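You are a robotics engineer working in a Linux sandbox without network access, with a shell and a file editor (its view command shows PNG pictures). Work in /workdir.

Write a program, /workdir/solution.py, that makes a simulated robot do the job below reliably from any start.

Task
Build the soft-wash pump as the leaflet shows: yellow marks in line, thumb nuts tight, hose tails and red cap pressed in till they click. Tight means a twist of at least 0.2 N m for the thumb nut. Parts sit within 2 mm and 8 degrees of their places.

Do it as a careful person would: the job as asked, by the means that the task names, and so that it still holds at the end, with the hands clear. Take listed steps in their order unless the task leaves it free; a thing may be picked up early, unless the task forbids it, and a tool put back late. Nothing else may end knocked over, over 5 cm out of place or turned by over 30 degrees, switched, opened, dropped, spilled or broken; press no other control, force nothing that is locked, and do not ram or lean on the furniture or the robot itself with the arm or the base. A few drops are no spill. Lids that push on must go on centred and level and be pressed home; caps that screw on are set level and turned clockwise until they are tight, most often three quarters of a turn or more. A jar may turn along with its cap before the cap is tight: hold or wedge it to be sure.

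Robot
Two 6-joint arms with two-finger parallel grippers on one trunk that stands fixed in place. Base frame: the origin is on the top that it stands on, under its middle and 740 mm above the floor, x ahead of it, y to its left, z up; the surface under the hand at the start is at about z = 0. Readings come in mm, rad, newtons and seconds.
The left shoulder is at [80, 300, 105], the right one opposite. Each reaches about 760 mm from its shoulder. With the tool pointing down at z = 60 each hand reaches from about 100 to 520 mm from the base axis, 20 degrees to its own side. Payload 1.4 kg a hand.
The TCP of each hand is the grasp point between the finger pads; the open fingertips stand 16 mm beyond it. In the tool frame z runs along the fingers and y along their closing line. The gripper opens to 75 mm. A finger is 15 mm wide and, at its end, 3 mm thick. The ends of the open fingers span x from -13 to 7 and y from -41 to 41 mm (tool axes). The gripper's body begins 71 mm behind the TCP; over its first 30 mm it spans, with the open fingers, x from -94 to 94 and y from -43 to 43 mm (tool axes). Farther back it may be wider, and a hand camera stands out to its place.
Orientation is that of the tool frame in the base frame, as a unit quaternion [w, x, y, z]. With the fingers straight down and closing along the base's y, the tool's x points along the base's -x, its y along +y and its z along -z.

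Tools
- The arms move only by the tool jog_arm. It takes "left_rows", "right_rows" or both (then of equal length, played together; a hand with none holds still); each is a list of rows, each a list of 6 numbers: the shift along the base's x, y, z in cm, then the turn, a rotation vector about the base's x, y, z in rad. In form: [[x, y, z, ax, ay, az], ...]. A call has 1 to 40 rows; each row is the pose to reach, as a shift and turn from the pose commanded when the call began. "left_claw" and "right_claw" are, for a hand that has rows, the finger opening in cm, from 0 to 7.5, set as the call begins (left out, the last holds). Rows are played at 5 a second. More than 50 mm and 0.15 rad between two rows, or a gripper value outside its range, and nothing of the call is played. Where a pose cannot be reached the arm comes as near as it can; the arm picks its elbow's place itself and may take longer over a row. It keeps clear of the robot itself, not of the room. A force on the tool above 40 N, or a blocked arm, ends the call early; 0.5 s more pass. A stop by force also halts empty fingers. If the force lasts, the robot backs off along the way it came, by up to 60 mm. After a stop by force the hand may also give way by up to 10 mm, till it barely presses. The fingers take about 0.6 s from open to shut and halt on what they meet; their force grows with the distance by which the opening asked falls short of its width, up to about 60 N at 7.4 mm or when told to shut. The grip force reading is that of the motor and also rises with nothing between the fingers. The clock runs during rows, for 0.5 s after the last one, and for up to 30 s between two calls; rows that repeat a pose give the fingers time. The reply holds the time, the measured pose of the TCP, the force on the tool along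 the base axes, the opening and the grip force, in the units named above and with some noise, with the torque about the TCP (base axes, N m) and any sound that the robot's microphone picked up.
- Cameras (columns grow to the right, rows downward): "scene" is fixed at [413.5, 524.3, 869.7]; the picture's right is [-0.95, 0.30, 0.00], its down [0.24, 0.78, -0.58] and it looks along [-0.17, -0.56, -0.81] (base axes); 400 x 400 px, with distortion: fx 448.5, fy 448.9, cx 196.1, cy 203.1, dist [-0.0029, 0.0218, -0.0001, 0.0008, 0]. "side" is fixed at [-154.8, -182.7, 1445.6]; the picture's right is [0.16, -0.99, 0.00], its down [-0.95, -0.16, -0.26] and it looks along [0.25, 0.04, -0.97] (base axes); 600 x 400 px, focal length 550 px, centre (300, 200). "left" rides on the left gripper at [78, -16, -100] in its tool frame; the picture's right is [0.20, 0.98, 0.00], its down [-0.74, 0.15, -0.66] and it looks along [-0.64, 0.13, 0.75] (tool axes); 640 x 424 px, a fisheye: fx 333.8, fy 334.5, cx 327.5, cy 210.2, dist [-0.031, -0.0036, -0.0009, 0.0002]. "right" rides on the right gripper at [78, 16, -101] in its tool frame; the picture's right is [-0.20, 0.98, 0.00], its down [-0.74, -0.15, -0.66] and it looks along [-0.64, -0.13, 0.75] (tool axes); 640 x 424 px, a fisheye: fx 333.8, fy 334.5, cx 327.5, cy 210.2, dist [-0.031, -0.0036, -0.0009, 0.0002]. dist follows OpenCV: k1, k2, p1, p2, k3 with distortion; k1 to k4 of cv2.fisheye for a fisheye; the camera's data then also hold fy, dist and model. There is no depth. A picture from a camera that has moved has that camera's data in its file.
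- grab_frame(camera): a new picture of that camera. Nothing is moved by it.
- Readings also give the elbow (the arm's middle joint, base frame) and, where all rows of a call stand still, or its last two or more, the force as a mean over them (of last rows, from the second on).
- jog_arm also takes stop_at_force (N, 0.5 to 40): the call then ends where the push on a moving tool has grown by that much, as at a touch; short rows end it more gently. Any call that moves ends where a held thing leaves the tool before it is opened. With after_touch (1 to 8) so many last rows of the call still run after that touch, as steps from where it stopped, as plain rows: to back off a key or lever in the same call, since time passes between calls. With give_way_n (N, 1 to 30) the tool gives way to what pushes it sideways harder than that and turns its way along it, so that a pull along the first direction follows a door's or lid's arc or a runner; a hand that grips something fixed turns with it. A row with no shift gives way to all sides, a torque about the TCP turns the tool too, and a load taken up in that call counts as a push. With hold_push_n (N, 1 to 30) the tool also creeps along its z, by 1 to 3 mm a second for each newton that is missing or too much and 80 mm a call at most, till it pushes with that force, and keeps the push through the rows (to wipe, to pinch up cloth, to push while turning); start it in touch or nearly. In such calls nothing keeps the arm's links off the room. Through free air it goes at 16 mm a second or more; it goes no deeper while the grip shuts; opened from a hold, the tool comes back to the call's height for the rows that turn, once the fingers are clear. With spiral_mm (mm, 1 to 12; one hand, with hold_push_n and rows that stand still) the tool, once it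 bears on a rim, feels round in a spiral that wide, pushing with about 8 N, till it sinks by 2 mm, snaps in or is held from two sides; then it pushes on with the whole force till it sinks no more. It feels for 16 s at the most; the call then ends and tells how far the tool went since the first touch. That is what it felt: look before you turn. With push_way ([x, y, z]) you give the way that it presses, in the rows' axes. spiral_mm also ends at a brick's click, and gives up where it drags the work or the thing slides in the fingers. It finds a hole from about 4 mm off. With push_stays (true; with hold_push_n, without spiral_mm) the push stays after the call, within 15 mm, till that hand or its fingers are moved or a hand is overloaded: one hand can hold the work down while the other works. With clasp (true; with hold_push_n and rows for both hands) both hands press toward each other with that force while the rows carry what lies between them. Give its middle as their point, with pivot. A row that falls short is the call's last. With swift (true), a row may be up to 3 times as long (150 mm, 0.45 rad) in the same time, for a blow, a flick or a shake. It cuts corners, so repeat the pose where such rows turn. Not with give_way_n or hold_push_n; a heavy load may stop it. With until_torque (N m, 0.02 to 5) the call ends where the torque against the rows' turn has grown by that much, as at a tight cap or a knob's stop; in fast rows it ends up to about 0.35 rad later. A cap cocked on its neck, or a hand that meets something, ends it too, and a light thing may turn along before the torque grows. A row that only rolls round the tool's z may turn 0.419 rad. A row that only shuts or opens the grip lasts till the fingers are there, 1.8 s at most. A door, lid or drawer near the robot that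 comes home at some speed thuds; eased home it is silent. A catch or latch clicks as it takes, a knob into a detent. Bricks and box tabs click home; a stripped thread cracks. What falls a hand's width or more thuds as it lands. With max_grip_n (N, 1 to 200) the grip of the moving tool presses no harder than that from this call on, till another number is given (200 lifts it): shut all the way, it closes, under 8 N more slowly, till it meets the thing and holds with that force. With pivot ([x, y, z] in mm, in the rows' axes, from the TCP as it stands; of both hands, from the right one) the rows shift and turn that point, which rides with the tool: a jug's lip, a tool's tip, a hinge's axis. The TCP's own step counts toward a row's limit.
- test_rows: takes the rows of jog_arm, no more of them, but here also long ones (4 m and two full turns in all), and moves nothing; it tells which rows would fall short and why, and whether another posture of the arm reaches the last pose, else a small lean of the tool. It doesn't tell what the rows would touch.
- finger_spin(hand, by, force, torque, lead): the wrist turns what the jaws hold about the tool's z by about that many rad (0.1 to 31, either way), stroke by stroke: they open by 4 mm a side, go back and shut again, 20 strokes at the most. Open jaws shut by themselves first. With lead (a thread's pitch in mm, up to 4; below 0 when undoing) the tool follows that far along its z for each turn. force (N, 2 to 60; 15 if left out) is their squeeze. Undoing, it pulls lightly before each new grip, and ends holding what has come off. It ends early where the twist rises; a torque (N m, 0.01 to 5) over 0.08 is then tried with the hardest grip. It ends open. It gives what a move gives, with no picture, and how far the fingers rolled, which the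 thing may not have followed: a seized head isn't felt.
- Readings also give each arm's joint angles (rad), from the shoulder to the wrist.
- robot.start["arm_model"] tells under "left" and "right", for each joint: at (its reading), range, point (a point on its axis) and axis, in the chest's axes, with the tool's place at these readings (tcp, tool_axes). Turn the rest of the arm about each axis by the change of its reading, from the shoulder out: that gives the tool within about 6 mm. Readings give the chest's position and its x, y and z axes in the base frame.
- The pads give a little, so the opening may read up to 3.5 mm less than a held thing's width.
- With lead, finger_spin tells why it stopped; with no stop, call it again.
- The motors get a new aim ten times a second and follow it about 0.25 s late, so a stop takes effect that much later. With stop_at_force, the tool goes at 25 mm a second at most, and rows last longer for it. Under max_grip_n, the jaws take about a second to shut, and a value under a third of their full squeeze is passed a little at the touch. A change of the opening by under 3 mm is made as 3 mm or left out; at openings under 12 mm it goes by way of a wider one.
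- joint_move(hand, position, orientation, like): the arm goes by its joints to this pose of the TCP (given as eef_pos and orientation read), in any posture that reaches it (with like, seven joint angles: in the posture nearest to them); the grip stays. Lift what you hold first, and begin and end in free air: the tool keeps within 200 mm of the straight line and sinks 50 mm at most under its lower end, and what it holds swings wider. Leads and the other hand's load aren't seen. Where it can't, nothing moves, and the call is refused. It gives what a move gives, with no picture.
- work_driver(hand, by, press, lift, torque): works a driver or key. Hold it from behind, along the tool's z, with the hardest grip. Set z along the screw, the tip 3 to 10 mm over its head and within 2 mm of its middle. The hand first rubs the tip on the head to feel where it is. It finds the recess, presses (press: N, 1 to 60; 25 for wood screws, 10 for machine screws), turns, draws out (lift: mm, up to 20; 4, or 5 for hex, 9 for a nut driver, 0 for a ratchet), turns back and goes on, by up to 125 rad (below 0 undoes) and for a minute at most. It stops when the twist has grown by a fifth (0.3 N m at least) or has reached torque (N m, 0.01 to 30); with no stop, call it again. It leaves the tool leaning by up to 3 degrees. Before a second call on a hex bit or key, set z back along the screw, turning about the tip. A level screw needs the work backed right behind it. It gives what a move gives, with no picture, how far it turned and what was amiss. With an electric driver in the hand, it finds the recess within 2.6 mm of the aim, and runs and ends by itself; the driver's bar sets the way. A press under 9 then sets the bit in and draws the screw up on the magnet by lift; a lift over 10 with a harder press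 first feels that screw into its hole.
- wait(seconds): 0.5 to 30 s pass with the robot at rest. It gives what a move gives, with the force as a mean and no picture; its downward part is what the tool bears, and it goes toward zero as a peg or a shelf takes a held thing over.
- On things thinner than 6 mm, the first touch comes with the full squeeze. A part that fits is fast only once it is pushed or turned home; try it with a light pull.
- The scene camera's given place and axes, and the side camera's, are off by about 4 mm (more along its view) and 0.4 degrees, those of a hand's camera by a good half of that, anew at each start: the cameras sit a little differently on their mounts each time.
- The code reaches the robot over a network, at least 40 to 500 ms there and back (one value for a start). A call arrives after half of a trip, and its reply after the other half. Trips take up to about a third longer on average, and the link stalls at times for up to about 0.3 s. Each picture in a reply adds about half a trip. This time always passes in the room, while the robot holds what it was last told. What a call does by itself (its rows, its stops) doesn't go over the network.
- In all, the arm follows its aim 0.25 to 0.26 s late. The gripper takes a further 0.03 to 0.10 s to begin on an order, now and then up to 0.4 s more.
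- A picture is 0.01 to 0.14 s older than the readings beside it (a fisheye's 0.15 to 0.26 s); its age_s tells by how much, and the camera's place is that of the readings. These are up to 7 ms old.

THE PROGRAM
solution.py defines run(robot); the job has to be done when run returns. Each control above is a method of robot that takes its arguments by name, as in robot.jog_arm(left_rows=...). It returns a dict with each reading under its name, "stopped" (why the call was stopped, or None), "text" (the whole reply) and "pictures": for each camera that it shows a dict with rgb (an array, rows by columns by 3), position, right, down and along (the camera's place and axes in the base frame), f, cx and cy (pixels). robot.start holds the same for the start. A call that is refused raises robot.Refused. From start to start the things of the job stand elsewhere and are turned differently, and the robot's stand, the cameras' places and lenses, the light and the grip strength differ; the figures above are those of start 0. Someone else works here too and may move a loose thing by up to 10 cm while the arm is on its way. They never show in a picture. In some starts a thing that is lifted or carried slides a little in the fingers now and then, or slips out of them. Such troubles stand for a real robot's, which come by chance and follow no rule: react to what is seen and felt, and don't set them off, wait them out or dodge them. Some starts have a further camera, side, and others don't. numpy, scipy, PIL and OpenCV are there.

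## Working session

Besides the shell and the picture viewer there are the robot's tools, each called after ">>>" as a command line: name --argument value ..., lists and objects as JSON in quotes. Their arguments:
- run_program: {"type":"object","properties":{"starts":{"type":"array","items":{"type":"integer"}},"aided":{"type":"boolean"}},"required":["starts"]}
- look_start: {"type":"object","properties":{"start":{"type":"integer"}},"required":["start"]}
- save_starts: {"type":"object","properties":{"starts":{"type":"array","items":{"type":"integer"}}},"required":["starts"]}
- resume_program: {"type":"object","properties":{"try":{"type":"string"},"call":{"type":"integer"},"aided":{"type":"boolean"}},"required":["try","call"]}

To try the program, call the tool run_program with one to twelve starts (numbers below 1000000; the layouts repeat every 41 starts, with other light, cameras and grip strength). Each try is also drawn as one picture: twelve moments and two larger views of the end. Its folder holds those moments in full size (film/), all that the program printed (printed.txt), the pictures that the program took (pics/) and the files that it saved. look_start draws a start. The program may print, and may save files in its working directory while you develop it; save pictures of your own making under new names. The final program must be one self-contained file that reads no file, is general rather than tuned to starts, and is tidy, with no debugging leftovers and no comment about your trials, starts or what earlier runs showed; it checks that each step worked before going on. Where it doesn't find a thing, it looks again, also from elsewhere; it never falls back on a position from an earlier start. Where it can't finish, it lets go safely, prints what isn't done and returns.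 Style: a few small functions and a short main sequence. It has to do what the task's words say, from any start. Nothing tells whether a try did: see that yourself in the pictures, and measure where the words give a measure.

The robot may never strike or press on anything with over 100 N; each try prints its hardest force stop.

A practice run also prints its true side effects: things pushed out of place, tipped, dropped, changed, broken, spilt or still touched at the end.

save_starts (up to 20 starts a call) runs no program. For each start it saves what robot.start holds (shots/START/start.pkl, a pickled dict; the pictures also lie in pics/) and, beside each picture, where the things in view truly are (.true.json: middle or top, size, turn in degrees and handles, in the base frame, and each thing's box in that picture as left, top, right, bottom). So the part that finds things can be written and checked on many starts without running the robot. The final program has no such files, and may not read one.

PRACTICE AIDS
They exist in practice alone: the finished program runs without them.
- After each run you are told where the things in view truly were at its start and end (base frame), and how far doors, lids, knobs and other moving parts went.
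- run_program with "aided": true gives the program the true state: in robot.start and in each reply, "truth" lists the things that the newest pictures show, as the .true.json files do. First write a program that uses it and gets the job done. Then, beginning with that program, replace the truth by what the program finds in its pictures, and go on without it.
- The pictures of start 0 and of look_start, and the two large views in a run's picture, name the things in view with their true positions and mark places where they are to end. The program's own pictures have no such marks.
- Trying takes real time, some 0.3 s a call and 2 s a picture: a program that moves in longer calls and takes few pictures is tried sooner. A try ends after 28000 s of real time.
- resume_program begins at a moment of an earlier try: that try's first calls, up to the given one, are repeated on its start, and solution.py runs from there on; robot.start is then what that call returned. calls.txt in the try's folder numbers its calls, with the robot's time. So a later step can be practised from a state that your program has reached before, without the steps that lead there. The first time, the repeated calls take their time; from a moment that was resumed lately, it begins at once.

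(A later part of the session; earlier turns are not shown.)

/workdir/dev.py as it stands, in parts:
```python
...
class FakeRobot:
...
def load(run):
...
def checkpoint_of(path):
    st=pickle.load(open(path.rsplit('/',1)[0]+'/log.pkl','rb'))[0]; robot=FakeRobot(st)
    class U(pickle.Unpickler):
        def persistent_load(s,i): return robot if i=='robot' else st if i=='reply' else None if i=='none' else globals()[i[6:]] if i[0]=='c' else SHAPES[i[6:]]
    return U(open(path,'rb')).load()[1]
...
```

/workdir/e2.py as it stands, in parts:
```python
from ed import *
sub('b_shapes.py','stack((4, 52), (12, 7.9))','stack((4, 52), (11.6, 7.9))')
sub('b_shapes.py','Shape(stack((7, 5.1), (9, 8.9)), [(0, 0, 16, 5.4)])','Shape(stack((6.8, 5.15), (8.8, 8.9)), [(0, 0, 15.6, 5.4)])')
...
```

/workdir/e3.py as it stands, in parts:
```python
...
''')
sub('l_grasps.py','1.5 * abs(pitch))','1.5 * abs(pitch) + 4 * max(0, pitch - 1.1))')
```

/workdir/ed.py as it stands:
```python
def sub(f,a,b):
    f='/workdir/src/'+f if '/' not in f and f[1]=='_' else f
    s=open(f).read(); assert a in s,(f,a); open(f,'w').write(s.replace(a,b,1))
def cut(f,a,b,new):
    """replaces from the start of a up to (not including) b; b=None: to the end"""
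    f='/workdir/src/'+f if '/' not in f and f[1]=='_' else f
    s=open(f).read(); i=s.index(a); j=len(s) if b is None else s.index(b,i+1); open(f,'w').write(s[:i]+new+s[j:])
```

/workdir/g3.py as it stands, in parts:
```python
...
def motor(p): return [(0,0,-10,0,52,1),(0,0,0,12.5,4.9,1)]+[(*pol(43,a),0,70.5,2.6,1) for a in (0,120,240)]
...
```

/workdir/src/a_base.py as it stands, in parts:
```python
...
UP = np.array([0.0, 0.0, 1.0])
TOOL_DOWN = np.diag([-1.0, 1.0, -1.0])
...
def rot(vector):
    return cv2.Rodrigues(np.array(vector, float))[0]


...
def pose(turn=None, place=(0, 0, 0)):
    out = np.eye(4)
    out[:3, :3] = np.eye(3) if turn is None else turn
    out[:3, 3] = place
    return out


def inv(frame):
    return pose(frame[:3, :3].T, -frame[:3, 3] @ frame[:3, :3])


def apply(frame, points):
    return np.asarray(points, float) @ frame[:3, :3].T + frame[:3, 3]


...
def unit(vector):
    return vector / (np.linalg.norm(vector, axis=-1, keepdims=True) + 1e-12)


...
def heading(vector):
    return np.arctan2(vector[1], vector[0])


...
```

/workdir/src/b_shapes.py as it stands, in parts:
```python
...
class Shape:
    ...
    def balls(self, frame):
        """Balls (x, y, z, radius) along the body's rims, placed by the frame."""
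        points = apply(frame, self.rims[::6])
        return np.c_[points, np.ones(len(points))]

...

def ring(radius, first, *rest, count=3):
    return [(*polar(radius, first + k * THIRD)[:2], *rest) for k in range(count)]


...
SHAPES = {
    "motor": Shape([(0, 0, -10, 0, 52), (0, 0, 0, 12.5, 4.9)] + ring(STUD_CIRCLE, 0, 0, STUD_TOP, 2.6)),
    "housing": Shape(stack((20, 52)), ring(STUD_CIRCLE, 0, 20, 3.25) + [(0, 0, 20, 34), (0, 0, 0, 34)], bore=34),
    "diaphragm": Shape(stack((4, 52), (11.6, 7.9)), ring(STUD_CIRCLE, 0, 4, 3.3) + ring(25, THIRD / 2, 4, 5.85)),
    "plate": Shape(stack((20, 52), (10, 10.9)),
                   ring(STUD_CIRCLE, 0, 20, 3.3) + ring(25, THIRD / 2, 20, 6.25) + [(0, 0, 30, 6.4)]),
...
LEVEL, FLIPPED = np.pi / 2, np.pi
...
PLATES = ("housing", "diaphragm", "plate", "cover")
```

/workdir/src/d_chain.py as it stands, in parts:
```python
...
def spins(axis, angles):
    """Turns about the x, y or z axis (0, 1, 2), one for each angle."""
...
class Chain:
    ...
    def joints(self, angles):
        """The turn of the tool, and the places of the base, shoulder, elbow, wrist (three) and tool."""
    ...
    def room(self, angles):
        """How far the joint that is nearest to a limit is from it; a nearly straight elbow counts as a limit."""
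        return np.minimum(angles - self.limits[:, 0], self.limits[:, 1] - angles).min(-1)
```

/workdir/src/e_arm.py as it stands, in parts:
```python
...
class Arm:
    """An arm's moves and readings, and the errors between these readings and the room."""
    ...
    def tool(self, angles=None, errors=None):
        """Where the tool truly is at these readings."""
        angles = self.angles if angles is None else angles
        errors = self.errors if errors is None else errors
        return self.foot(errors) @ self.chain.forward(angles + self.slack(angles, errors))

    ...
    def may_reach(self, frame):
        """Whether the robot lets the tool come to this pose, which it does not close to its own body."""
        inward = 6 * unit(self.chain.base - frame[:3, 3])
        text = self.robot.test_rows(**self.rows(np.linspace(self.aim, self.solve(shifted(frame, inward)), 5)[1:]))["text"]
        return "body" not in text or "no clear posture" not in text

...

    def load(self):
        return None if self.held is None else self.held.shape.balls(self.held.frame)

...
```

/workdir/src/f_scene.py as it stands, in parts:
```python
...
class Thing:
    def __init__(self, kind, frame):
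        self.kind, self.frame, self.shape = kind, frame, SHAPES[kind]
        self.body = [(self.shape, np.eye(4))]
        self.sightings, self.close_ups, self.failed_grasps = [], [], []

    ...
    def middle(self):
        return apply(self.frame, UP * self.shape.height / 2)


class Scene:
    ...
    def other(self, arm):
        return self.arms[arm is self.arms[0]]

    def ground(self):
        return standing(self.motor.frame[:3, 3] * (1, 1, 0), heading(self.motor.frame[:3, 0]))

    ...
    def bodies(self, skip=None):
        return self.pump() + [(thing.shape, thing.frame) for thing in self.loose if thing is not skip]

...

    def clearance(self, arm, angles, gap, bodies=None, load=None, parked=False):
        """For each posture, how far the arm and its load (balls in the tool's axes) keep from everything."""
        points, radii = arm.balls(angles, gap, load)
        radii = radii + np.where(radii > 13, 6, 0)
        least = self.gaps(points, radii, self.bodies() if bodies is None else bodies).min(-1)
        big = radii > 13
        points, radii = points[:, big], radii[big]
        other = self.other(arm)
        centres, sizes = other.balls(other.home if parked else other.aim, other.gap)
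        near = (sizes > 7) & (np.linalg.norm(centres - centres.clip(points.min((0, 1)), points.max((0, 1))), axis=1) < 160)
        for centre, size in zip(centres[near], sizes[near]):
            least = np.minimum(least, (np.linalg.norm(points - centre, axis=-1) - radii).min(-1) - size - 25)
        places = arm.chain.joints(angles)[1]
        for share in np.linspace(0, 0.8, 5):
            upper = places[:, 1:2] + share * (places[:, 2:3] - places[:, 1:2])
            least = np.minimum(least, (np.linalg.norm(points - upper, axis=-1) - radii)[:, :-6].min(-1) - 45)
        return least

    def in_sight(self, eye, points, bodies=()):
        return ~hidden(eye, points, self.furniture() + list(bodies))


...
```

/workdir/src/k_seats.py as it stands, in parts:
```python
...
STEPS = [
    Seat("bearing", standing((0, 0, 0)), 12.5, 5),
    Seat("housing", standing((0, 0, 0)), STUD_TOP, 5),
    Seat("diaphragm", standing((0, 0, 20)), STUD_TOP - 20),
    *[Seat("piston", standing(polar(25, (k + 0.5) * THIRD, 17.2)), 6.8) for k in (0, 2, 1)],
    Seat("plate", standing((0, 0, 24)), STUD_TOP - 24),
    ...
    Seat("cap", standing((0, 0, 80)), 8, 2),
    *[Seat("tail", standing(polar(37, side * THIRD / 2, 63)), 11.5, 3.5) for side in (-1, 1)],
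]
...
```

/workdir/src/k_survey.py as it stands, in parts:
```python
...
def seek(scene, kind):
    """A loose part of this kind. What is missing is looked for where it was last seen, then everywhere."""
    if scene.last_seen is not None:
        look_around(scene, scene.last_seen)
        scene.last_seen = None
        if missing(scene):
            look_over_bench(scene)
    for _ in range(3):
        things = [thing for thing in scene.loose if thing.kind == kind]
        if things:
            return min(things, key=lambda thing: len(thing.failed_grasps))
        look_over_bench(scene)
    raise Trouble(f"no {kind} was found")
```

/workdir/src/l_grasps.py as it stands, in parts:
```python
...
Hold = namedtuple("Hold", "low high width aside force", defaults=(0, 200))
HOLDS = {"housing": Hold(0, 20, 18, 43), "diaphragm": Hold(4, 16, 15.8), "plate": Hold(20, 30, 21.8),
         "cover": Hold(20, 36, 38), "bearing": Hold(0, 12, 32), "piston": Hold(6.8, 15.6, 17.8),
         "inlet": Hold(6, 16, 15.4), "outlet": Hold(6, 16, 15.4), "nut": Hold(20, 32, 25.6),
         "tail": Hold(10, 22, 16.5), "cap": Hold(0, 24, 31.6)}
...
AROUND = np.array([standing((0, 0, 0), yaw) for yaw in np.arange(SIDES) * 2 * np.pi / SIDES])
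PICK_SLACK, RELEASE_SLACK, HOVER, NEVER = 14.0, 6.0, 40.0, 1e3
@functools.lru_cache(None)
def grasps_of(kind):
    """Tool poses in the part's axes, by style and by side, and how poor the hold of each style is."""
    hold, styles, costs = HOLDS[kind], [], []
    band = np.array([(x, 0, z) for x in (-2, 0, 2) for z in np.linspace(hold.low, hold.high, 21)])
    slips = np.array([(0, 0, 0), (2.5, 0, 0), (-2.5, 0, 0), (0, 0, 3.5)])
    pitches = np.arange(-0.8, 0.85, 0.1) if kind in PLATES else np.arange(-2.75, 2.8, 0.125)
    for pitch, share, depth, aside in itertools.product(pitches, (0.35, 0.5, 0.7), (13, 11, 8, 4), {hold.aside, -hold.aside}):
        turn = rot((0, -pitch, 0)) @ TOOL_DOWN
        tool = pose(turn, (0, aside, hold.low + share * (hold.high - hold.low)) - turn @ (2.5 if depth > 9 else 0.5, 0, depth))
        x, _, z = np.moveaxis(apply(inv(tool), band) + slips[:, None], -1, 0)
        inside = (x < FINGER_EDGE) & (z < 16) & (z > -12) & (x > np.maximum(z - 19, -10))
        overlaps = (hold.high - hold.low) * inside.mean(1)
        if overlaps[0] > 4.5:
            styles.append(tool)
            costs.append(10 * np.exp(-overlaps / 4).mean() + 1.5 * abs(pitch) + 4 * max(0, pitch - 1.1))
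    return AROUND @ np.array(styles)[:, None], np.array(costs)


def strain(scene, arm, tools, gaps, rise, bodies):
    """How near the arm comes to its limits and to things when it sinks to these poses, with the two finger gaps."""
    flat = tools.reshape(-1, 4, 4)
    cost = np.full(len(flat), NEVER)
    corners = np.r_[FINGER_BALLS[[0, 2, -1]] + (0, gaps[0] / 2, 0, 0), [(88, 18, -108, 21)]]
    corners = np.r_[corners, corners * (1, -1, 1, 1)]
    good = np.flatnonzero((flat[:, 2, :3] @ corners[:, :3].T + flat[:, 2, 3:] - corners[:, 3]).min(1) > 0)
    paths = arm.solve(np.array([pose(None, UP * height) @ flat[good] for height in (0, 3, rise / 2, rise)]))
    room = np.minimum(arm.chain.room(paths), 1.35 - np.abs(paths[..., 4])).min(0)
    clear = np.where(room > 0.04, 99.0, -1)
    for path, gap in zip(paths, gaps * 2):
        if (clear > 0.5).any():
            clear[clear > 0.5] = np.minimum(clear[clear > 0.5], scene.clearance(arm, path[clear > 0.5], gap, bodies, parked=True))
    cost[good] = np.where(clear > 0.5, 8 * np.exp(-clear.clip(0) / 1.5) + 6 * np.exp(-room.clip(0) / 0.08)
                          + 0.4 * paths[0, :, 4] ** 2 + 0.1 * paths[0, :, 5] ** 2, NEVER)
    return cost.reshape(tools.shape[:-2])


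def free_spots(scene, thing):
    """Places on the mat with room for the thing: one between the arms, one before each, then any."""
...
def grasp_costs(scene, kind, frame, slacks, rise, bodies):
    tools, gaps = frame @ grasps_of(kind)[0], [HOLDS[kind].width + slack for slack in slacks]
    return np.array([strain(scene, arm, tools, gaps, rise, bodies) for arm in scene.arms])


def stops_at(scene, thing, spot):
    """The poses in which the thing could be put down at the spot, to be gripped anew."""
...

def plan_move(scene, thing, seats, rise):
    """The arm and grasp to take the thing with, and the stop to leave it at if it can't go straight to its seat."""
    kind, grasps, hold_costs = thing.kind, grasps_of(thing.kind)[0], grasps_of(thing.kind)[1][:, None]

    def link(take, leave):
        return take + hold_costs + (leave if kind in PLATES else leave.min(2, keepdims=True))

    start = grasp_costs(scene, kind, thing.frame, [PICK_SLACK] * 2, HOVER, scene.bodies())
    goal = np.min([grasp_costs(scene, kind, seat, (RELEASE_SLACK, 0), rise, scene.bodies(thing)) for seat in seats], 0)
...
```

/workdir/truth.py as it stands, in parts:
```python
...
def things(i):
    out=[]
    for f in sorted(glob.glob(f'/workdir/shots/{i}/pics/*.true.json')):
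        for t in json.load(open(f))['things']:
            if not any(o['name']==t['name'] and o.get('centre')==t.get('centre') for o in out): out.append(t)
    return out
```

```bash
cd /workdir && cat > q.py <<'E'
from dev import *
np.set_printoptions(precision=2)
st,LOG,MOVES=pickle.load(open('runs/034_start129/log.pkl','rb'))
a=Arm(FakeRobot(st),'left'); print(a.chain.limits.T)
for m in MOVES:
    if 663<=m['c']<=667:
        print(m['c'],len(m['path']),'aim0',m['aim0'],'q0',m['q0'],'q',m['q'])
        if m['c']==664: print(m['path'][24:32])
        else: print(m['path'][:3])
st,LOG,MOVES=pickle.load(open('runs/034_start125/log.pkl','rb'))
sc=checkpoint_of(sorted(glob.glob('runs/034_start125/cp_[0-9].pkl'))[-1])
L,R=sc.arms
for m in MOVES:
    if m['h']=='right' and m['c']<252: R.aim=m['q']
    if 252<=m['c']<=254:
        print(m['c'],m['q'],R.aim,sc.clearance(L,m['q'][None],30,[]))
        p,r=L.balls(m['q'],30); p2,r2=R.balls(R.aim,75); d=np.linalg.norm(p[:,None]-p2[None],axis=2)-r[:,None]-r2[None]; i,j=np.unravel_index(d.argmin(),d.shape); print(d.min(),p[i],r[i],i-len(p),p2[j],r2[j],j-len(p2))
        print(L.chain.joints(m['q'])[1].round(), R.chain.joints(R.aim)[1].round()) if m['c']==254 else 0
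E
python3 q.py
```

```text
[[-3.02 -1.54  0.45 -1.54 -1.54 -2.06]
 [ 2.58  2.06  3.05  1.54  1.54  2.06]]
663 6 aim0 [-0.61 -0.36  2.22  0.09 -0.07 -0.02] q0 [-0.61 -0.37  2.21  0.09 -0.07 -0.02] q [-0.61 -0.35  2.16  0.16 -0.07 -0.02]
[[-0.6  -0.36  2.19  0.11 -0.06 -0.01]
 [-0.62 -0.38  2.19  0.11 -0.08 -0.03]
 [-0.6  -0.36  2.16  0.14 -0.06 -0.01]]
664 47 aim0 [-0.61 -0.37  2.13  0.17 -0.07 -0.02] q0 [-0.61 -0.35  2.16  0.16 -0.07 -0.02] q [-3.13 -0.24  0.95  3.77 -0.86  1.75]
[[-0.42 -0.59  0.57  1.47  0.42 -1.48]
 [-0.43 -0.58  0.64  1.44  0.42 -1.48]
 [-0.43 -0.57  0.75  1.39  0.43 -1.49]
 [-0.44 -0.57  0.87  1.34  0.43 -1.49]
 [-0.44 -0.56  0.99  1.29  0.43 -1.49]
 [-0.45 -0.55  1.1   1.25  0.44 -1.5 ]
 [-0.46 -0.54  1.22  1.2   0.44 -1.5 ]
 [-0.46 -0.53  1.34  1.15  0.44 -1.5 ]]
665 81 aim0 [-3.13 -0.24  0.95  3.77 -0.86  1.75] q0 [-3.13 -0.24  0.95  3.77 -0.86  1.75] q [ 3.05 -0.24  1.    3.61 -0.67  1.68]
[[-3.12 -0.24  0.96  3.71 -0.84  1.75]
 [-3.12 -0.24  0.97  3.64 -0.82  1.75]
 [-3.11 -0.24  0.98  3.51 -0.77  1.75]]
666 54 aim0 [ 3.05 -0.24  1.    3.61 -0.67  1.68] q0 [ 3.05 -0.24  1.    3.61 -0.67  1.68] q [ 2.87 -0.25  1.05  3.56 -0.52  1.61]
[[ 3.03 -0.24  1.01  3.55 -0.66  1.68]
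 [ 3.01 -0.23  1.03  3.46 -0.64  1.67]
 [ 2.97 -0.22  1.06  3.31 -0.61  1.66]]
667 56 aim0 [ 2.87 -0.25  1.05  3.56 -0.52  1.61] q0 [ 2.87 -0.25  1.05  3.56 -0.52  1.61] q [ 2.83 -0.26  1.06  3.54 -0.48  1.59]
[[ 2.86 -0.25  1.06  3.5  -0.51  1.61]
 [ 2.85 -0.25  1.06  3.41 -0.51  1.61]
 [ 2.82 -0.24  1.08  3.26 -0.5   1.61]]
252 [-1.4   1.    0.66  1.11  0.01 -0.01] [-0.8  -0.09  1.28  1.4   0.    0.01] [13.65]
81.00201267882966 [ 148.94 -184.17  279.95] 50.0 -6 [  52.19 -301.08  367.11] 44.0 -4
253 [-1.41  1.    0.65  1.1   0.01 -0.01] [-0.8  -0.09  1.28  1.4   0.    0.01] [12.3]
78.25448886843154 [ 146.74 -183.73  283.68] 50.0 -6 [  52.19 -301.08  367.11] 44.0 -4
254 [-1.41  1.    0.64  1.13  0.01 -0.01] [-0.8  -0.09  1.28  1.4   0.    0.01] [12.37]
77.29755010859284 [ 146.78 -183.24  286.43] 50.0 -6 [  52.19 -301.08  367.11] 44.0 -4
[[  60.  300.    0.]
 [  63.  280.  105.]
 [  99.   61.  248.]
 [ 140. -184.  293.]
 [ 144. -211.  224.]
 [ 144. -211.  224.]
 [ 145. -231.   53.]] [[  60. -300.    0.]
 [  74. -314.  105.]
 [  58. -298.  368.]
 [ 201. -445.  515.]
 [ 228. -472.  452.]
 [ 228. -472.  452.]
 [ 262. -508.  287.]]
```

```bash
cd /workdir && grep -E "nut" runs/034_start126/notes.txt | grep -v -E "OFFSET|guesses" | head -16 | cut -c1-170; ls runs/034_start126/cp_*; cat > q.py <<'E'
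from dev import *
np.set_printoptions(precision=2)
sc=checkpoint_of('runs/034_start126/cp_12.pkl')
print(sc.motor.frame[:3,3], (sc.ground()@sc.leaflet)[:3,3], heading((sc.ground()@sc.leaflet)[:3,0]))
for t in sc.loose:
    print(t.kind,t.middle,t.frame[:3,2], np.sort(grasp_costs(sc,t.kind,t.frame,[14,14],HOVER,sc.bodies()).min((1,2))))
E
python3 q.py
```

```text
c112 FOUND nut [454.3  76.8  12.8] 90.01 0.66 0.93
c112 FOUND nut [83.1  9.3 12.8] 90.01 0.74 0.76
c112 FOUND nut [ 251.7 -141.1   12.8] 90.01 0.67 0.85
c639 TROUBLE no grasp was found for the nut
c641 TROUBLE no grasp was found for the nut
c643 TROUBLE no grasp was found for the nut
c645 TROUBLE no grasp was found for the nut
c647 TROUBLE no grasp was found for the nut
c649 TROUBLE no grasp was found for the nut
c651 TROUBLE no grasp was found for the nut
c653 TROUBLE no grasp was found for the nut
c655 TROUBLE no grasp was found for the nut
c657 TROUBLE no grasp was found for the nut
runs/034_start126/cp_0.pkl
runs/034_start126/cp_1.pkl
runs/034_start126/cp_10.pkl
runs/034_start126/cp_11.pkl
runs/034_start126/cp_12.pkl
runs/034_start126/cp_2.pkl
runs/034_start126/cp_3.pkl
runs/034_start126/cp_4.pkl
runs/034_start126/cp_5.pkl
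runs/034_start126/cp_6.pkl
runs/034_start126/cp_7.pkl
runs/034_start126/cp_8.pkl
runs/034_start126/cp_9.pkl
runs/034_start126/cp_hover1.pkl
runs/034_start126/cp_hover10.pkl
runs/034_start126/cp_hover11.pkl
runs/034_start126/cp_hover12.pkl
runs/034_start126/cp_hover2.pkl
runs/034_start126/cp_hover3.pkl
runs/034_start126/cp_hover4.pkl
runs/034_start126/cp_hover5.pkl
runs/034_start126/cp_hover6.pkl
runs/034_start126/cp_hover7.pkl
runs/034_start126/cp_hover8.pkl
runs/034_start126/cp_hover9.pkl
[353.04  86.55 102.  ] [500.79 144.19   0.  ] -0.04570631129784571
cap [ 539.04 -165.93   11.8 ] [0. 0. 1.] [   0.06 1000.  ]
nut [454.27  76.84  12.8 ] [-0.96  0.26  0.  ] [1000. 1000.]
nut [83.08  9.31 12.8 ] [ 0.71 -0.7   0.  ] [0.35 0.81]
nut [ 251.7 -141.1   12.8] [ 0.3  -0.95  0.  ] [0.23 0.35]
tail [ 184.27 -123.74    8.31] [ 0.34  0.93 -0.14] [0.09 0.14]
tail [247.51 -32.19   8.31] [-0.81 -0.56 -0.14] [0.09 0.36]
```

View /workdir/runs/034_start126/film.png

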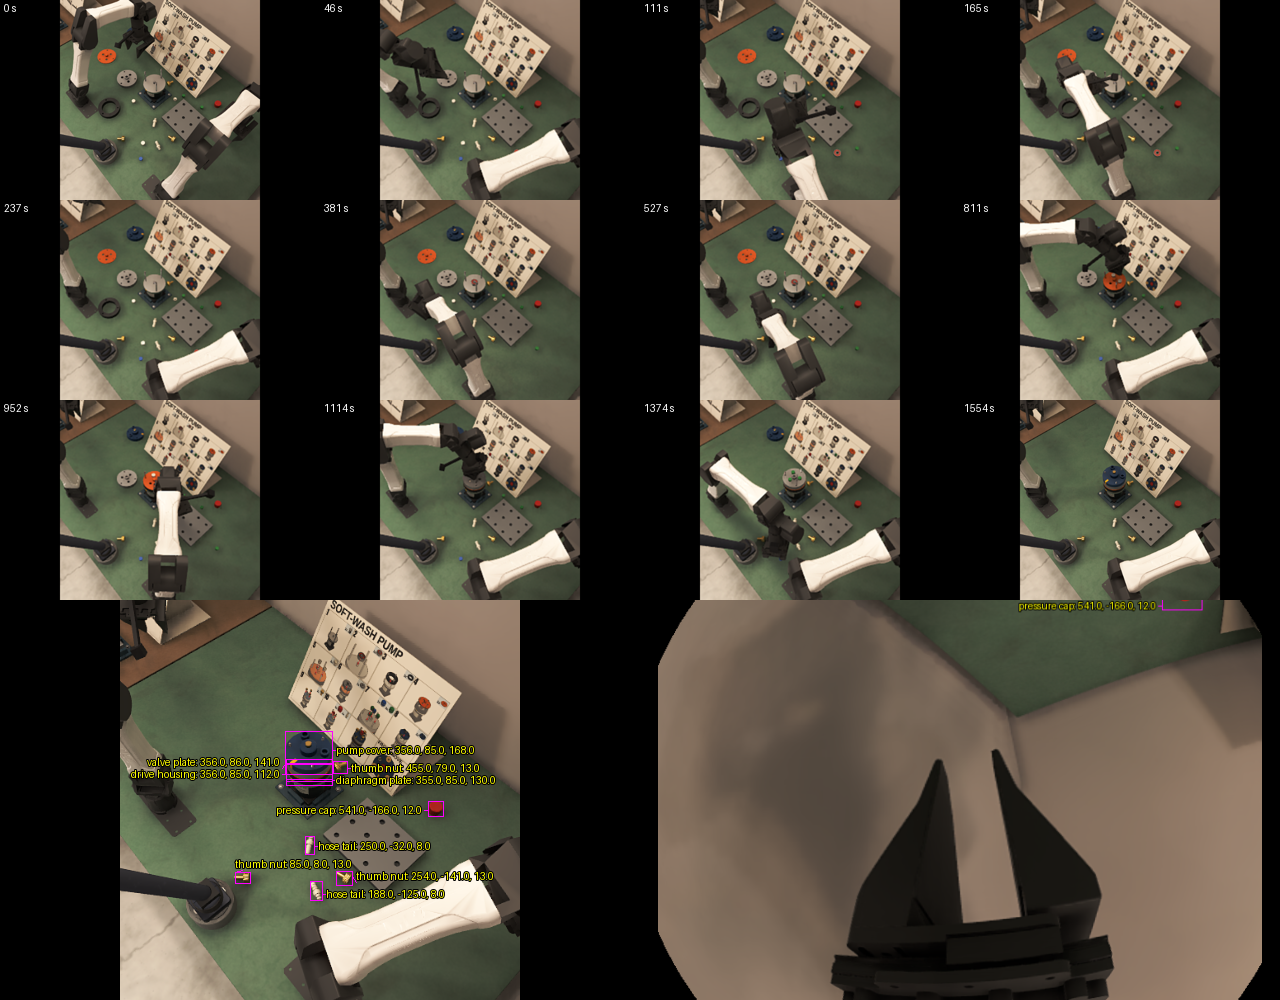

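```bash
cd /workdir && cat truth.py; ls shots | wc -l; cat q13.py | head -40
```

```text
import json,glob
def things(i):
    out=[]
    for f in sorted(glob.glob(f'/workdir/shots/{i}/pics/*.true.json')):
        for t in json.load(open(f))['things']:
            if not any(o['name']==t['name'] and o.get('centre')==t.get('centre') for o in out): out.append(t)
    return out
40
from d1 import *
ims=[]
for r in RUNS:
    d=glob.glob(f'/workdir/runs/{r}')[0]; sc=checkpoint_of(d+'/cp_0.pkl'); arms,L=load(r)
    best=None
    for i in range(min(len(L),22)):
        s=L[i]; s.arm=sc.arms[HANDS.index(s.e['h'])]; s.placed()
        p=apply(sc.motor.frame,(-52,0,-5)); v=s.frame[:3,3]-p
        if s.shows(s.project(p))[0]:
            q=-unit(v)[0]-np.linalg.norm(v)/1000
            if best is None or q>best[0]: best=(q,i)
    s=L[best[1]]; s.arm=sc.arms[HANDS.index(s.e['h'])]; s.placed()
    ims.append(draw(s,[],crop=170,sc=1.6,at=s.project(sc.motor.frame[:3,3])[0],text=r[4:]+' yaw %.0f'%np.degrees(heading(sc.motor.frame[:3,0]))))
sheet(ims,5)
```

```bash
cd /workdir && ls shots | sort -n | tr '\n' ' '; ls shots/3 shots/3/pics; python3 -c "
from truth import *
for t in things(3): print({k:v for k,v in t.items() if k!='box'})
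print([len(things(i)) for i in range(40)])
" | cut -c1-220; cat q12.py | head -30
```

```text
0 1 2 3 4 5 6 7 8 9 10 11 12 13 14 15 16 17 18 19 20 21 22 23 24 25 26 27 28 29 30 31 32 33 34 35 36 37 38 39 shots/3:
pics
start.pkl

shots/3/pics:
000_left.json
000_left.png
000_left.true.json
000_right.json
000_right.png
000_right.true.json
000_scene.json
000_scene.png
000_scene.true.json
000_side.json
000_side.png
000_side.true.json
{'name': 'cam bearing', 'centre': [292.0, -264.0, 6.0], 'size': [32.0, 32.0, 12.0], 'yaw': 74.0, 'tilt': 0, 'foot_top_z': [0.0, 12.0]}
{'name': 'drive housing', 'centre': [138.0, 172.0, 10.0], 'size': [102.0, 104.0, 20.0], 'yaw': -17.0, 'tilt': 0, 'foot_top_z': [0.0, 20.0]}
{'name': 'diaphragm plate', 'centre': [322.0, 451.0, 8.0], 'size': [102.0, 104.0, 16.0], 'yaw': 81.0, 'tilt': 0, 'foot_top_z': [0.0, 16.0]}
{'name': 'diaphragm piston', 'centre': [410.0, -6.0, 8.0], 'size': [18.0, 18.0, 16.0], 'yaw': -125.0, 'tilt': 180, 'foot_top_z': [0.0, 16.0]}
{'name': 'inlet valve', 'centre': [472.0, -126.0, 8.0], 'size': [16.0, 16.0, 16.0], 'yaw': -131.0, 'tilt': 0, 'foot_top_z': [0.0, 16.0]}
{'name': 'diaphragm piston', 'centre': [145.0, -73.0, 8.0], 'size': [18.0, 18.0, 16.0], 'yaw': -31.0, 'tilt': 0, 'foot_top_z': [0.0, 16.0]}
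{'name': 'inlet valve', 'centre': [370.0, -308.0, 8.0], 'size': [16.0, 16.0, 16.0], 'yaw': -7.0, 'tilt': 0, 'foot_top_z': [0.0, 16.0]}
{'name': 'diaphragm piston', 'centre': [249.0, 121.0, 8.0], 'size': [18.0, 18.0, 16.0], 'yaw': 163.0, 'tilt': 0, 'foot_top_z': [0.0, 16.0]}
{'name': 'inlet valve', 'centre': [452.0, -21.0, 8.0], 'size': [16.0, 16.0, 16.0], 'yaw': -102.0, 'tilt': 0, 'foot_top_z': [0.0, 16.0]}
{'name': 'valve plate', 'centre': [308.0, 248.0, 15.0], 'size': [102.0, 104.0, 30.0], 'yaw': 100.0, 'tilt': 0, 'foot_top_z': [0.0, 30.0]}
{'name': 'outlet valve', 'centre': [93.0, -119.0, 8.0], 'size': [16.0, 16.0, 16.0], 'yaw': -86.0, 'tilt': 0, 'foot_top_z': [0.0, 16.0]}
{'name': 'pump cover', 'centre': [546.0, 473.0, 22.0], 'size': [102.0, 104.0, 44.0], 'yaw': 35.0, 'tilt': 0, 'foot_top_z': [0.0, 44.0]}
{'name': 'thumb nut', 'centre': [254.0, -141.0, 13.0], 'size': [26.0, 26.0, 32.0], 'yaw': 107.0, 'tilt': 90, 'foot_top_z': [0.0, 26.0]}
{'name': 'thumb nut', 'centre': [455.0, 79.0, 13.0], 'size': [26.0, 26.0, 32.0], 'yaw': -14.0, 'tilt': 90, 'foot_top_z': [0.0, 26.0]}
{'name': 'thumb nut', 'centre': [85.0, 8.0, 13.0], 'size': [26.0, 26.0, 32.0], 'yaw': 137.0, 'tilt': 90, 'foot_top_z': [0.0, 26.0]}
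{'name': 'hose tail', 'centre': [250.0, -32.0, 8.0], 'size': [17.0, 17.0, 42.0], 'yaw': -145.0, 'tilt': 98, 'foot_top_z': [-3.0, 20.0]}
[16, 16, 16, 16, 16, 16, 16, 16, 16, 16, 16, 16, 16, 16, 16, 16, 16, 16, 16, 16, 16, 16, 16, 16, 16, 16, 16, 16, 16, 16, 16, 16, 16, 16, 16, 16, 16, 16, 16, 16]
from dev import *
sc=checkpoint_of('runs/026_start4/cp_16.pkl'); M=pickle.load(open('runs/026_start4/log.pkl','rb'))[2]
for m in M:
    if m['c'] in (724,725,727):
        arm=sc.arms[HANDS.index(m['h'])]; P=np.vstack([m['aim0'],m['path']])
        print(m['c'],m['h'],m['gap'],m['force'])
        for q in P[:12]:
            pts,r=arm.balls(q[None],m['gap']); g=sc.gaps(pts,r,sc.bodies())[0]; k=g.argmin()
            print('  ',arm.tool(q)[:3,3]-sc.motor.frame[:3,3],q,'clear %.1f ball %d r %.0f'%(g[k],k,r[k]))
```

```bash
cd /workdir && python3 -c "
import json; d=json.load(open('shots/3/pics/000_scene.true.json')); print({k:(v if k!='things' else len(v)) for k,v in d.items()})" | cut -c1-900; cat > q.py <<'E'
from dev import *
np.set_printoptions(precision=2)
for cp in (0,12):
    sc=checkpoint_of(f'runs/034_start126/cp_{cp}.pkl')
    t=[t for t in sc.loose if t.kind=='nut' and t.middle[0]>400][0]
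    print('regular',grasp_costs(sc,t.kind,t.frame,[14,14],HOVER,sc.bodies()).min((1,2)))
    n=6000; d=sc.dice.uniform
    yaw,pit,rol=d(-np.pi,np.pi,n),d(-1,1,n),d(-.3,.3,n)
    T=np.tile(np.eye(4),(n,1,1)); T[:,:3,:3]=spins(2,yaw)@spins(0,rol)@spins(1,pit)@TOOL_DOWN; T[:,:3,3]=t.middle-T[:,:3,2]*9
    for arm in sc.arms:
        c=strain(sc,arm,T,[50,50],HOVER,sc.bodies(t)); g=c<NEVER
        print(arm.name,g.sum(),np.c_[np.degrees(np.c_[yaw,pit,rol]),c][np.argsort(c)[:4]].round(1).tolist())
for r in sorted(glob.glob('runs/034_*')):
    sc=checkpoint_of(r+'/cp_0.pkl'); loose=list(sc.loose); out=[]
    for i,seat in enumerate(STEPS):
        for t in [t for t in sc.loose if t.kind==seat.kind]:
            c=grasp_costs(sc,t.kind,t.frame,[14,14],HOVER,sc.bodies()).min()
            if c>4: out.append('%s%s %.0f'%(t.kind,t.middle[:2].round(),c))
        if i+1==len(STEPS) or STEPS[i+1].kind!=seat.kind: pass
        sc.built.append((SHAPES[seat.kind],seat.frame))
        if i+1==len(STEPS) or STEPS[i+1].kind!=seat.kind: sc.loose=[t for t in sc.loose if t.kind!=seat.kind]
    print(r[-3:],sc.motor.frame[:2,3].round(),sorted(set(out)))
E
python3 q.py
```

```text
{'time_s': 0.0, 'things': 16}
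Still running in the background as job /tmp/bash_jobs.1000/99e7abc21b6a (pid 7253).
```

```bash
cat /tmp/bash_jobs.1000/99e7abc21b6a/stdout | cut -c1-300; top -b -n1 | head -12
```

```text
{'time_s': 0.0, 'things': 16}
top - 20:15:40 up  5:14,  0 users,  load average: 1.91, 1.74, 1.23
Tasks: 83 total, 2 running, 81 sleep, 0 d-sleep, 0 stopped, 0 zombie
%Cpu(s): 95.2 us,  2.4 sy,  0.0 ni,  0.0 id,  0.0 wa,  0.0 hi,  0.0 si,  2.4 st 
MiB Mem :   3984.7 total,   3333.9 free,    467.0 used,    423.7 buff/cache     
MiB Swap:      0.0 total,      0.0 free,      0.0 used.   3517.8 avail Mem 

  PID USER      PR  NI    VIRT    RES    SHR S  %CPU  %MEM     TIME+ COMMAND
 7258 agent     20   0  557024 188968  51720 R 199.6   4.6  18:13.60 python3.13
    1 root      10 -10   66632  14240   9968 S   9.7   0.3   1:37.78 process_a+
    2 root      20   0       0      0      0 S   0.0   0.0   0:00.00 kthreadd
    3 root      20   0       0      0      0 S   0.0   0.0   0:00.00 pool_work+
    4 root       0 -20       0      0      0 I   0.0   0.0   0:00.00 kworker/R+
```

```bash
cat /tmp/bash_jobs.1000/99e7abc21b6a/stdout | cut -c1-300
```

```text
{'time_s': 0.0, 'things': 16}
regular [1000. 1000.]
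left 42 [[-89.3, -33.0, -4.3, 0.7], [-83.8, -24.0, -6.8, 1.0], [-82.2, -22.0, -4.6, 1.2], [-79.3, -46.4, -6.4, 1.3]]
right 15 [[81.8, -34.8, 3.3, 0.5], [79.0, -34.2, 4.1, 0.6], [74.3, -33.3, 7.3, 1.4], [69.8, -37.3, 7.0, 1.4]]
regular [1000. 1000.]
left 49 [[-86.4, -24.7, -4.2, 0.7], [-87.7, -21.5, -4.7, 0.7], [-93.9, -37.6, -2.8, 0.7], [-91.1, -34.1, -2.8, 0.7]]
right 12 [[87.9, -37.9, 3.3, 0.6], [80.5, -36.9, 4.5, 0.7], [76.7, -35.8, 4.9, 0.7], [80.4, -38.4, 4.8, 0.7]]
123 [ 349. -121.] []
124 [ 348. -216.] ['tail[ 441. -400.] 1000']
125 [349. -10.] ['tail[433.   6.] 1000']
126 [353.  86.] ['nut[454.  77.] 1000']
127 [360. 181.] []
128 [361.  83.] []
129 [348.  90.] []
130 [350.  85.] []
131 [355.  -8.] ['tail[ 328. -110.] 1000']
132 [347. 185.] []
133 [353. 187.] []
134 [357.  90.] []
```

```bash
cd /workdir && cat ed.py && cp -r src src_034 && python3 - <<'E'
from ed import *
# balls as a body that hides
sub('b_shapes','''def ring(radius''','''class Balls:
    """A body made of balls."""

    def __init__(self, centres, radii):
        self.centres, self.radii = centres, radii

    def hides(self, eye, points, skin=0.0):
        away, way = self.centres - eye, points - eye
        along = unit(way) @ away.T
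        nearest = along.clip(0, np.linalg.norm(way, axis=1, keepdims=True))
        return ((away ** 2).sum(1) - 2 * along * nearest + nearest ** 2 < (self.radii - skin) ** 2).any(1)


def ring(radius''')
sub('e_arm','''    def load(self):''','''    def body(self):
        """The fingers, the hand and the arm as bodies in the room."""
        centres, radii = self.balls(self.angles, self.gap)
        fingers = [(block, self.tool() @ at) for block, at in self.fingers(self.gap + 1)]
        return fingers + [(Balls(centres[radii > 9], radii[radii > 9]), np.eye(4))]

    def load(self):''')
s=open('src/f_scene.py').read()
a=s.index('    def clearance('); b=s.index('    def in_sight(')
s=s[:a]+'''    def clearance(self, arm, angles, gap, bodies=None, load=None, others=None):
        """For each posture, how far the arm and its load (balls in the tool's axes) keep from everything."""
        points, radii = arm.balls(angles, gap, load)
        radii = radii + np.where(radii > 13, 6, 0)
        least = self.gaps(points, radii, self.bodies() if bodies is None else bodies).min(-1)
        few = (radii > 13) | (np.arange(len(radii)) % 14 == 0)
        points, radii = points[:, few], radii[few]
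        centres, sizes = self.other(arm).keep_out(others)
        near = np.linalg.norm(centres - centres.clip(points.min((0, 1)), points.max((0, 1))), axis=1) < sizes + 90
        for centre, size in zip(centres[near], sizes[near]):
            least = np.minimum(least, (np.linalg.norm(points - centre, axis=-1) - radii).min(-1) - size)
        places = arm.chain.joints(angles)[1]
        for share in np.linspace(0, 0.8, 5):
            upper = places[:, 1:2] + share * (places[:, 2:3] - places[:, 1:2])
            least = np.minimum(least, (np.linalg.norm(points - upper, axis=-1) - radii)[:, :-6].min(-1) - 45)
        wrist_out = ((places[:, 4] - arm.chain.base) * spins(2, angles[:, 0])[..., 0]).sum(1)
        return np.minimum(least, wrist_out - 40)

'''+s[b:]
s=s.replace("self.sightings, self.close_ups, self.failed_grasps = [], [], []","self.hold = None\n        self.sightings, self.close_ups, self.tried = [], [], []")
open('src/f_scene.py','w').write(s)
open('src/e_arm.py','a').write('''
    def keep_out(self, angles=None):
        """Balls that the other arm has to keep out of."""
        angles = self.aim if angles is None else angles
        centres, radii = self.balls(angles, self.gap, self.load())
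        few = (radii > 13) | (np.arange(len(radii)) % 5 == 0)
        upper = np.linspace(*self.chain.joints(angles)[1][1:3], 4)
        return np.r_[centres[few], upper], np.r_[radii[few] + np.where(radii[few] > 40, 40, 25), [95] * 4]
''')
sub('k_survey','len(thing.failed_grasps)','len(thing.tried)')
sub('l_grasps','parked=True','others=home')
sub('l_grasps','    clear = np.where(room > 0.04, 99.0, -1)\n','    clear, home = np.where(room > 0.04, 99.0, -1), scene.other(arm).home\n')
sub('l_grasps','''def grasps_of(kind):
    """Tool poses in the part's axes, by style and by side, and how poor the hold of each style is."""
    hold, styles, costs = HOLDS[kind], [], []''','''def grasps_of(kind, hold=None):
    """Tool poses in the part's axes, by style and by side, and how poor the hold of each style is."""
    hold, styles, costs = hold or HOLDS[kind], [], []''')
s=open('src/l_grasps.py').read()
a=s.index('def plan_move(')
s=s[:a]+'''def best_grasp(scene, thing, grasps, costs):
    """The arm and the grasp of least cost that the robot allows, unlike those that were tried in vain; or None."""
    for _ in range(60):
        shunned = sum(8 * np.exp(((grasps[..., :3, :3] * grasp[:3, :3]).sum((2, 3)) - 3) / 0.15) for grasp in thing.tried)
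        arm, style, side = np.unravel_index((costs + shunned).argmin(), costs.shape)
        if costs[arm, style, side] >= NEVER:
            break
        if scene.arms[arm].may_reach(thing.frame @ grasps[style, side]):
            note(None, 'cost', costs[arm, style, side], np.arctan2(-grasps[style, side][2, 0], -grasps[style, side][2, 2]))
            return scene.arms[arm], grasps[style, side]
        thing.tried.append(grasps[style, side])
        costs[arm, style, side] = NEVER
    return None


def plan_move(scene, thing, seats, rise):
    """The arm and grasp to take the thing with, and the stop to leave it at if it can't go straight to its seat."""
    kind, grasps, hold_costs = thing.kind, grasps_of(thing.kind)[0], grasps_of(thing.kind)[1][:, None]

    def link(take, leave):
        return take + hold_costs + (leave if kind in PLATES else leave.min(2, keepdims=True))

    start = grasp_costs(scene, kind, thing.frame, [PICK_SLACK] * 2, HOVER, scene.bodies())
    goal = np.min([grasp_costs(scene, kind, seat, (RELEASE_SLACK, 0), rise, scene.bodies(thing)) for seat in seats], 0)
    best, stop, stops = link(start, goal), None, []
    for tries, spot in zip(range(7), free_spots(scene, thing)):
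        if best.min() < 9 + 4 * tries or start.min() >= NEVER:
            break
        stops += stops_at(scene, thing, spot)
        to_go = np.array([link(each.take, goal).min() for each in stops])
        for near in [stops[k] for k in np.argsort(to_go)[:4]]:
            to_go = np.minimum(to_go, [link(each.take, near.leave).min() + 5 + to_go[stops.index(near)] for each in stops])
        for each, rest in zip(stops, to_go):
            costs = link(start, each.leave) + 5 + rest
            if costs.min() < best.min():
                best, stop = costs, each
    return best_grasp(scene, thing, grasps, best), stop


def spare_grasps(kind):
    """Holds that serve to take a part out of a tight place, by any of its steps or by its ends, and their grasps."""
    shape = SHAPES[kind]
    for _, _, low, high, radius in shape.solids if kind not in PLATES else []:
        hold = Hold(low, high, 2 * radius)
        yield hold, *grasps_of(kind, hold)
    turns = [rot((side * LEVEL, 0, 0)) @ rot(UP * roll) for side in (-1, 1) for roll in (0,)]
    styles = [pose(turn, UP * shape.height / 2 - turn @ (2.5, 0, depth)) for turn in turns for depth in (12, 9)]
    yield Hold(0, 0, shape.height), AROUND @ np.array(styles)[:, None], np.zeros(len(styles))


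def plan_rescue(scene, thing):
    """The arm and grasp, and the hold, that take the thing out of a tight place most easily."""
    options = []
    for hold, grasps, hold_costs in spare_grasps(thing.kind):
        gaps = [hold.width + PICK_SLACK, hold.width + 6]
        costs = np.array([strain(scene, arm, thing.frame @ grasps, gaps, HOVER, scene.bodies()) for arm in scene.arms])
        options.append((costs + hold_costs[:, None], grasps, hold))
    costs, grasps, hold = min(options, key=lambda option: option[0].min())
    note(None, 'RESCUE', hold, [round(option[0].min(), 1) for option in options])
    return best_grasp(scene, thing, grasps, costs), hold
'''
s=s.replace(" @ rot(UP * roll) for side in (-1, 1) for roll in (0,)]"," for side in (-1, 1)]")
open('src/l_grasps.py','w').write(s)
E
cat > q.py <<'E'
from dev import *
np.set_printoptions(precision=2)
Arm.may_reach=lambda s,f:True
def note(s,*a,**k): print('  ',*a)
import dev; dev.note=note
for r,kind,x in ((124,'tail',441),(125,'tail',433),(126,'nut',454),(131,'tail',328)):
    sc=checkpoint_of(f'runs/034_start{r}/cp_0.pkl'); sc.built+=[(SHAPES[s.kind],s.frame) for s in STEPS[:15]]
    for a in sc.arms: a.held=None
    t=[t for t in sc.loose if t.kind==kind and abs(t.middle[0]-x)<2][0]; t.tried=[]
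    t0=time.time(); print(r,apply(inv(sc.ground()),t.middle),t.frame[:3,2]); g,h=plan_rescue(sc,t); print(g and (g[0].name,(t.frame@g[1])[:3,1:].T.round(2).tolist()),time.time()-t0)
E
timeout 300 python3 q.py
```

```text
def sub(f,a,b):
    f='/workdir/src/'+f if '/' not in f and f[1]=='_' else f
    s=open(f).read(); assert a in s,(f,a); open(f,'w').write(s.replace(a,b,1))
def cut(f,a,b,new):
    """replaces from the start of a up to (not including) b; b=None: to the end"""
    f='/workdir/src/'+f if '/' not in f and f[1]=='_' else f
    s=open(f).read(); i=s.index(a); j=len(s) if b is None else s.index(b,i+1); open(f,'w').write(s[:i]+new+s[j:])
124 [  93.07 -183.98    8.31] [ 0.28  0.95 -0.14]Traceback (most recent call last):
  File "<stdin>", line 3, in <module>
  File "/workdir/ed.py", line 3, in sub
    s=open(f).read(); assert a in s,(f,a); open(f,'w').write(s.replace(a,b,1))
      ~~~~^^^
FileNotFoundError: [Errno 2] No such file or directory: '/workdir/src/b_shapes'
Traceback (most recent call last):
  File "/workdir/q.py", line 10, in <module>
    t0=time.time(); print(r,apply(inv(sc.ground()),t.middle),t.frame[:3,2]); g,h=plan_rescue(sc,t); print(g and (g[0].name,(t.frame@g[1])[:3,1:].T.round(2).tolist()),time.time()-t0)
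                                                                                 ^^^^^^^^^^^
NameError: name 'plan_rescue' is not defined. Did you mean: 'plan_press'?
```

```bash
cd /workdir && sed -i "s#f='/workdir/src/'+f if '/' not in f and f\[1\]=='_' else f#f='/workdir/src/'+f+('' if f.endswith('.py') else '.py') if '/' not in f and f[1]=='_' else f#" ed.py && d=$(ls -td /tmp/bash_jobs.1000/*/ | sed -n 2p); ls $d
```

```text
pid
rc
stderr
stdout
waiter
```

```bash
cd /workdir && python3 - <<'E'
from ed import *
sub('b_shapes','''def ring(radius''','''class Balls:
    """A body made of balls."""

    def __init__(self, centres, radii):
        self.centres, self.radii = centres, radii

    def hides(self, eye, points, skin=0.0):
        away, way = self.centres - eye, points - eye
        along = unit(way) @ away.T
        nearest = along.clip(0, np.linalg.norm(way, axis=1, keepdims=True))
        return ((away ** 2).sum(1) - 2 * along * nearest + nearest ** 2 < (self.radii - skin) ** 2).any(1)


def ring(radius''')
sub('e_arm','''    def load(self):''','''    def body(self):
        """The fingers, the hand and the arm as bodies in the room."""
        centres, radii = self.balls(self.angles, self.gap)
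        fingers = [(block, self.tool() @ at) for block, at in self.fingers(self.gap + 1)]
        return fingers + [(Balls(centres[radii > 9], radii[radii > 9]), np.eye(4))]

    def load(self):''')
cut('f_scene','    def clearance(','    def in_sight(','''    def clearance(self, arm, angles, gap, bodies=None, load=None, others=None):
        """For each posture, how far the arm and its load (balls in the tool's axes) keep from everything."""
        points, radii = arm.balls(angles, gap, load)
        radii = radii + np.where(radii > 13, 6, 0)
        least = self.gaps(points, radii, self.bodies() if bodies is None else bodies).min(-1)
        few = (radii > 13) | (np.arange(len(radii)) % 14 == 0)
        points, radii = points[:, few], radii[few]
        centres, sizes = self.other(arm).keep_out(others)
        near = np.linalg.norm(centres - centres.clip(points.min((0, 1)), points.max((0, 1))), axis=1) < sizes + 90
        for centre, size in zip(centres[near], sizes[near]):
            least = np.minimum(least, (np.linalg.norm(points - centre, axis=-1) - radii).min(-1) - size)
        places = arm.chain.joints(angles)[1]
        for share in np.linspace(0, 0.8, 5):
            upper = places[:, 1:2] + share * (places[:, 2:3] - places[:, 1:2])
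            least = np.minimum(least, (np.linalg.norm(points - upper, axis=-1) - radii)[:, :-6].min(-1) - 45)
        wrist_out = ((places[:, 4] - arm.chain.base) * spins(2, angles[:, 0])[..., 0]).sum(1)
        return np.minimum(least, wrist_out - 40)

''')
sub('f_scene',"self.sightings, self.close_ups, self.failed_grasps = [], [], []","self.hold = None\n        self.sightings, self.close_ups, self.tried = [], [], []")
open('src/e_arm.py','a').write('''
    def keep_out(self, angles=None):
        """Balls that the other arm has to keep out of."""
        angles = self.aim if angles is None else angles
        centres, radii = self.balls(angles, self.gap, self.load())
        few = (radii > 13) | (np.arange(len(radii)) % 5 == 0)
        upper = np.linspace(*self.chain.joints(angles)[1][1:3], 4)
        return np.r_[centres[few], upper], np.r_[radii[few] + np.where(radii[few] > 40, 40, 25), [95] * 4]
''')
sub('k_survey','len(thing.failed_grasps)','len(thing.tried)')
sub('l_grasps','parked=True','others=home')
sub('l_grasps','    clear = np.where(room > 0.04, 99.0, -1)\n','    clear, home = np.where(room > 0.04, 99.0, -1), scene.other(arm).home\n')
sub('l_grasps','def grasps_of(kind):','def grasps_of(kind, hold=None):')
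sub('l_grasps','hold, styles, costs = HOLDS[kind], [], []','hold, styles, costs = hold or HOLDS[kind], [], []')
sub('l_grasps','def plan_move(','''def best_grasp(scene, thing, grasps, costs):
    """The arm and the grasp of least cost that the robot allows, unlike those that were tried in vain; or None."""
    for _ in range(60):
        shunned = sum(8 * np.exp(((grasps[..., :3, :3] * grasp[:3, :3]).sum((2, 3)) - 3) / 0.15) for grasp in thing.tried)
        arm, style, side = np.unravel_index((costs + shunned).argmin(), costs.shape)
        if costs[arm, style, side] >= NEVER:
            break
        if scene.arms[arm].may_reach(thing.frame @ grasps[style, side]):
            note(None, 'cost', costs[arm, style, side], np.arctan2(-grasps[style, side][2, 0], -grasps[style, side][2, 2]))
            return scene.arms[arm], grasps[style, side]
        thing.tried.append(grasps[style, side])
        costs[arm, style, side] = NEVER
    return None


def plan_move(''')
cut('l_grasps','''    for _ in range(60):
        shunned = sum(8 * np.exp(((grasps[..., :3, :3] * grasp[:3, :3]).sum((2, 3)) - 3) / 0.15) for grasp in thing.failed''',None,'''    return best_grasp(scene, thing, grasps, best), stop


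def spare_grasps(kind):
    """Holds that serve to take a part out of a tight place, by any of its steps or by its ends, and their grasps."""
    shape = SHAPES[kind]
    for _, _, low, high, radius in shape.solids if kind not in PLATES else []:
        hold = Hold(low, high, 2 * radius)
        yield hold, *grasps_of(kind, hold)
    turns = [rot((side * LEVEL, 0, 0)) for side in (-1, 1)]
    styles = [pose(turn, UP * shape.height / 2 - turn @ (2.5, 0, depth)) for turn in turns for depth in (12, 9)]
    yield Hold(0, 0, shape.height), AROUND @ np.array(styles)[:, None], np.zeros(len(styles))


def plan_rescue(scene, thing):
    """The arm and grasp, and the hold, that take the thing out of a tight place most easily."""
    options = []
    for hold, grasps, hold_costs in spare_grasps(thing.kind):
        gaps = [hold.width + PICK_SLACK, hold.width + 6]
        costs = np.array([strain(scene, arm, thing.frame @ grasps, gaps, HOVER, scene.bodies()) for arm in scene.arms])
        options.append((costs + hold_costs[:, None], grasps, hold))
    costs, grasps, hold = min(options, key=lambda option: option[0].min())
    note(None, 'RESCUE', hold, [round(float(option[0].min()), 1) for option in options])
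    return best_grasp(scene, thing, grasps, costs), hold
''')
E
timeout 300 python3 q.py
```

```text
124 [  93.07 -183.98    8.31] [ 0.28  0.95 -0.14]
   RESCUE Hold(low=np.float64(22.0), high=np.float64(42.0), width=np.float64(10.8), aside=0, force=200) [1000.8, 1000.5, 10.1, 1000.0]
   cost 10.122455422747965 -1.0
('right', [[0.96, -0.29, 0.0], [-0.19, -0.62, -0.76], [447.13, -379.36, 17.72]]) 0.5193545818328857
125 [84.63 14.54  8.31] [ 0.99  0.08 -0.14]
   RESCUE Hold(low=0, high=0, width=np.float64(42.0), aside=0, force=200) [1000.8, 1000.5, 1000.1, 1000.0]
None 0.3242650032043457
126 [101.15  -9.15  12.8 ] [-0.96  0.26  0.  ]
   RESCUE Hold(low=0, high=0, width=np.float64(32.0), aside=0, force=200) [1000.1, 1000.5, 1.8]
   cost 1.8166146558985852 -3.141592653589793
('left', [[-0.96, 0.26, 0.0], [-0.0, 0.0, -1.0], [454.93, 79.25, 21.8]]) 0.48229312896728516
131 [ -27.78 -101.42    8.31] [-0.99 -0.1  -0.14]
   RESCUE Hold(low=0, high=0, width=np.float64(42.0), aside=0, force=200) [1000.8, 1000.5, 1000.1, 1000.0]
None 0.4077162742614746
```

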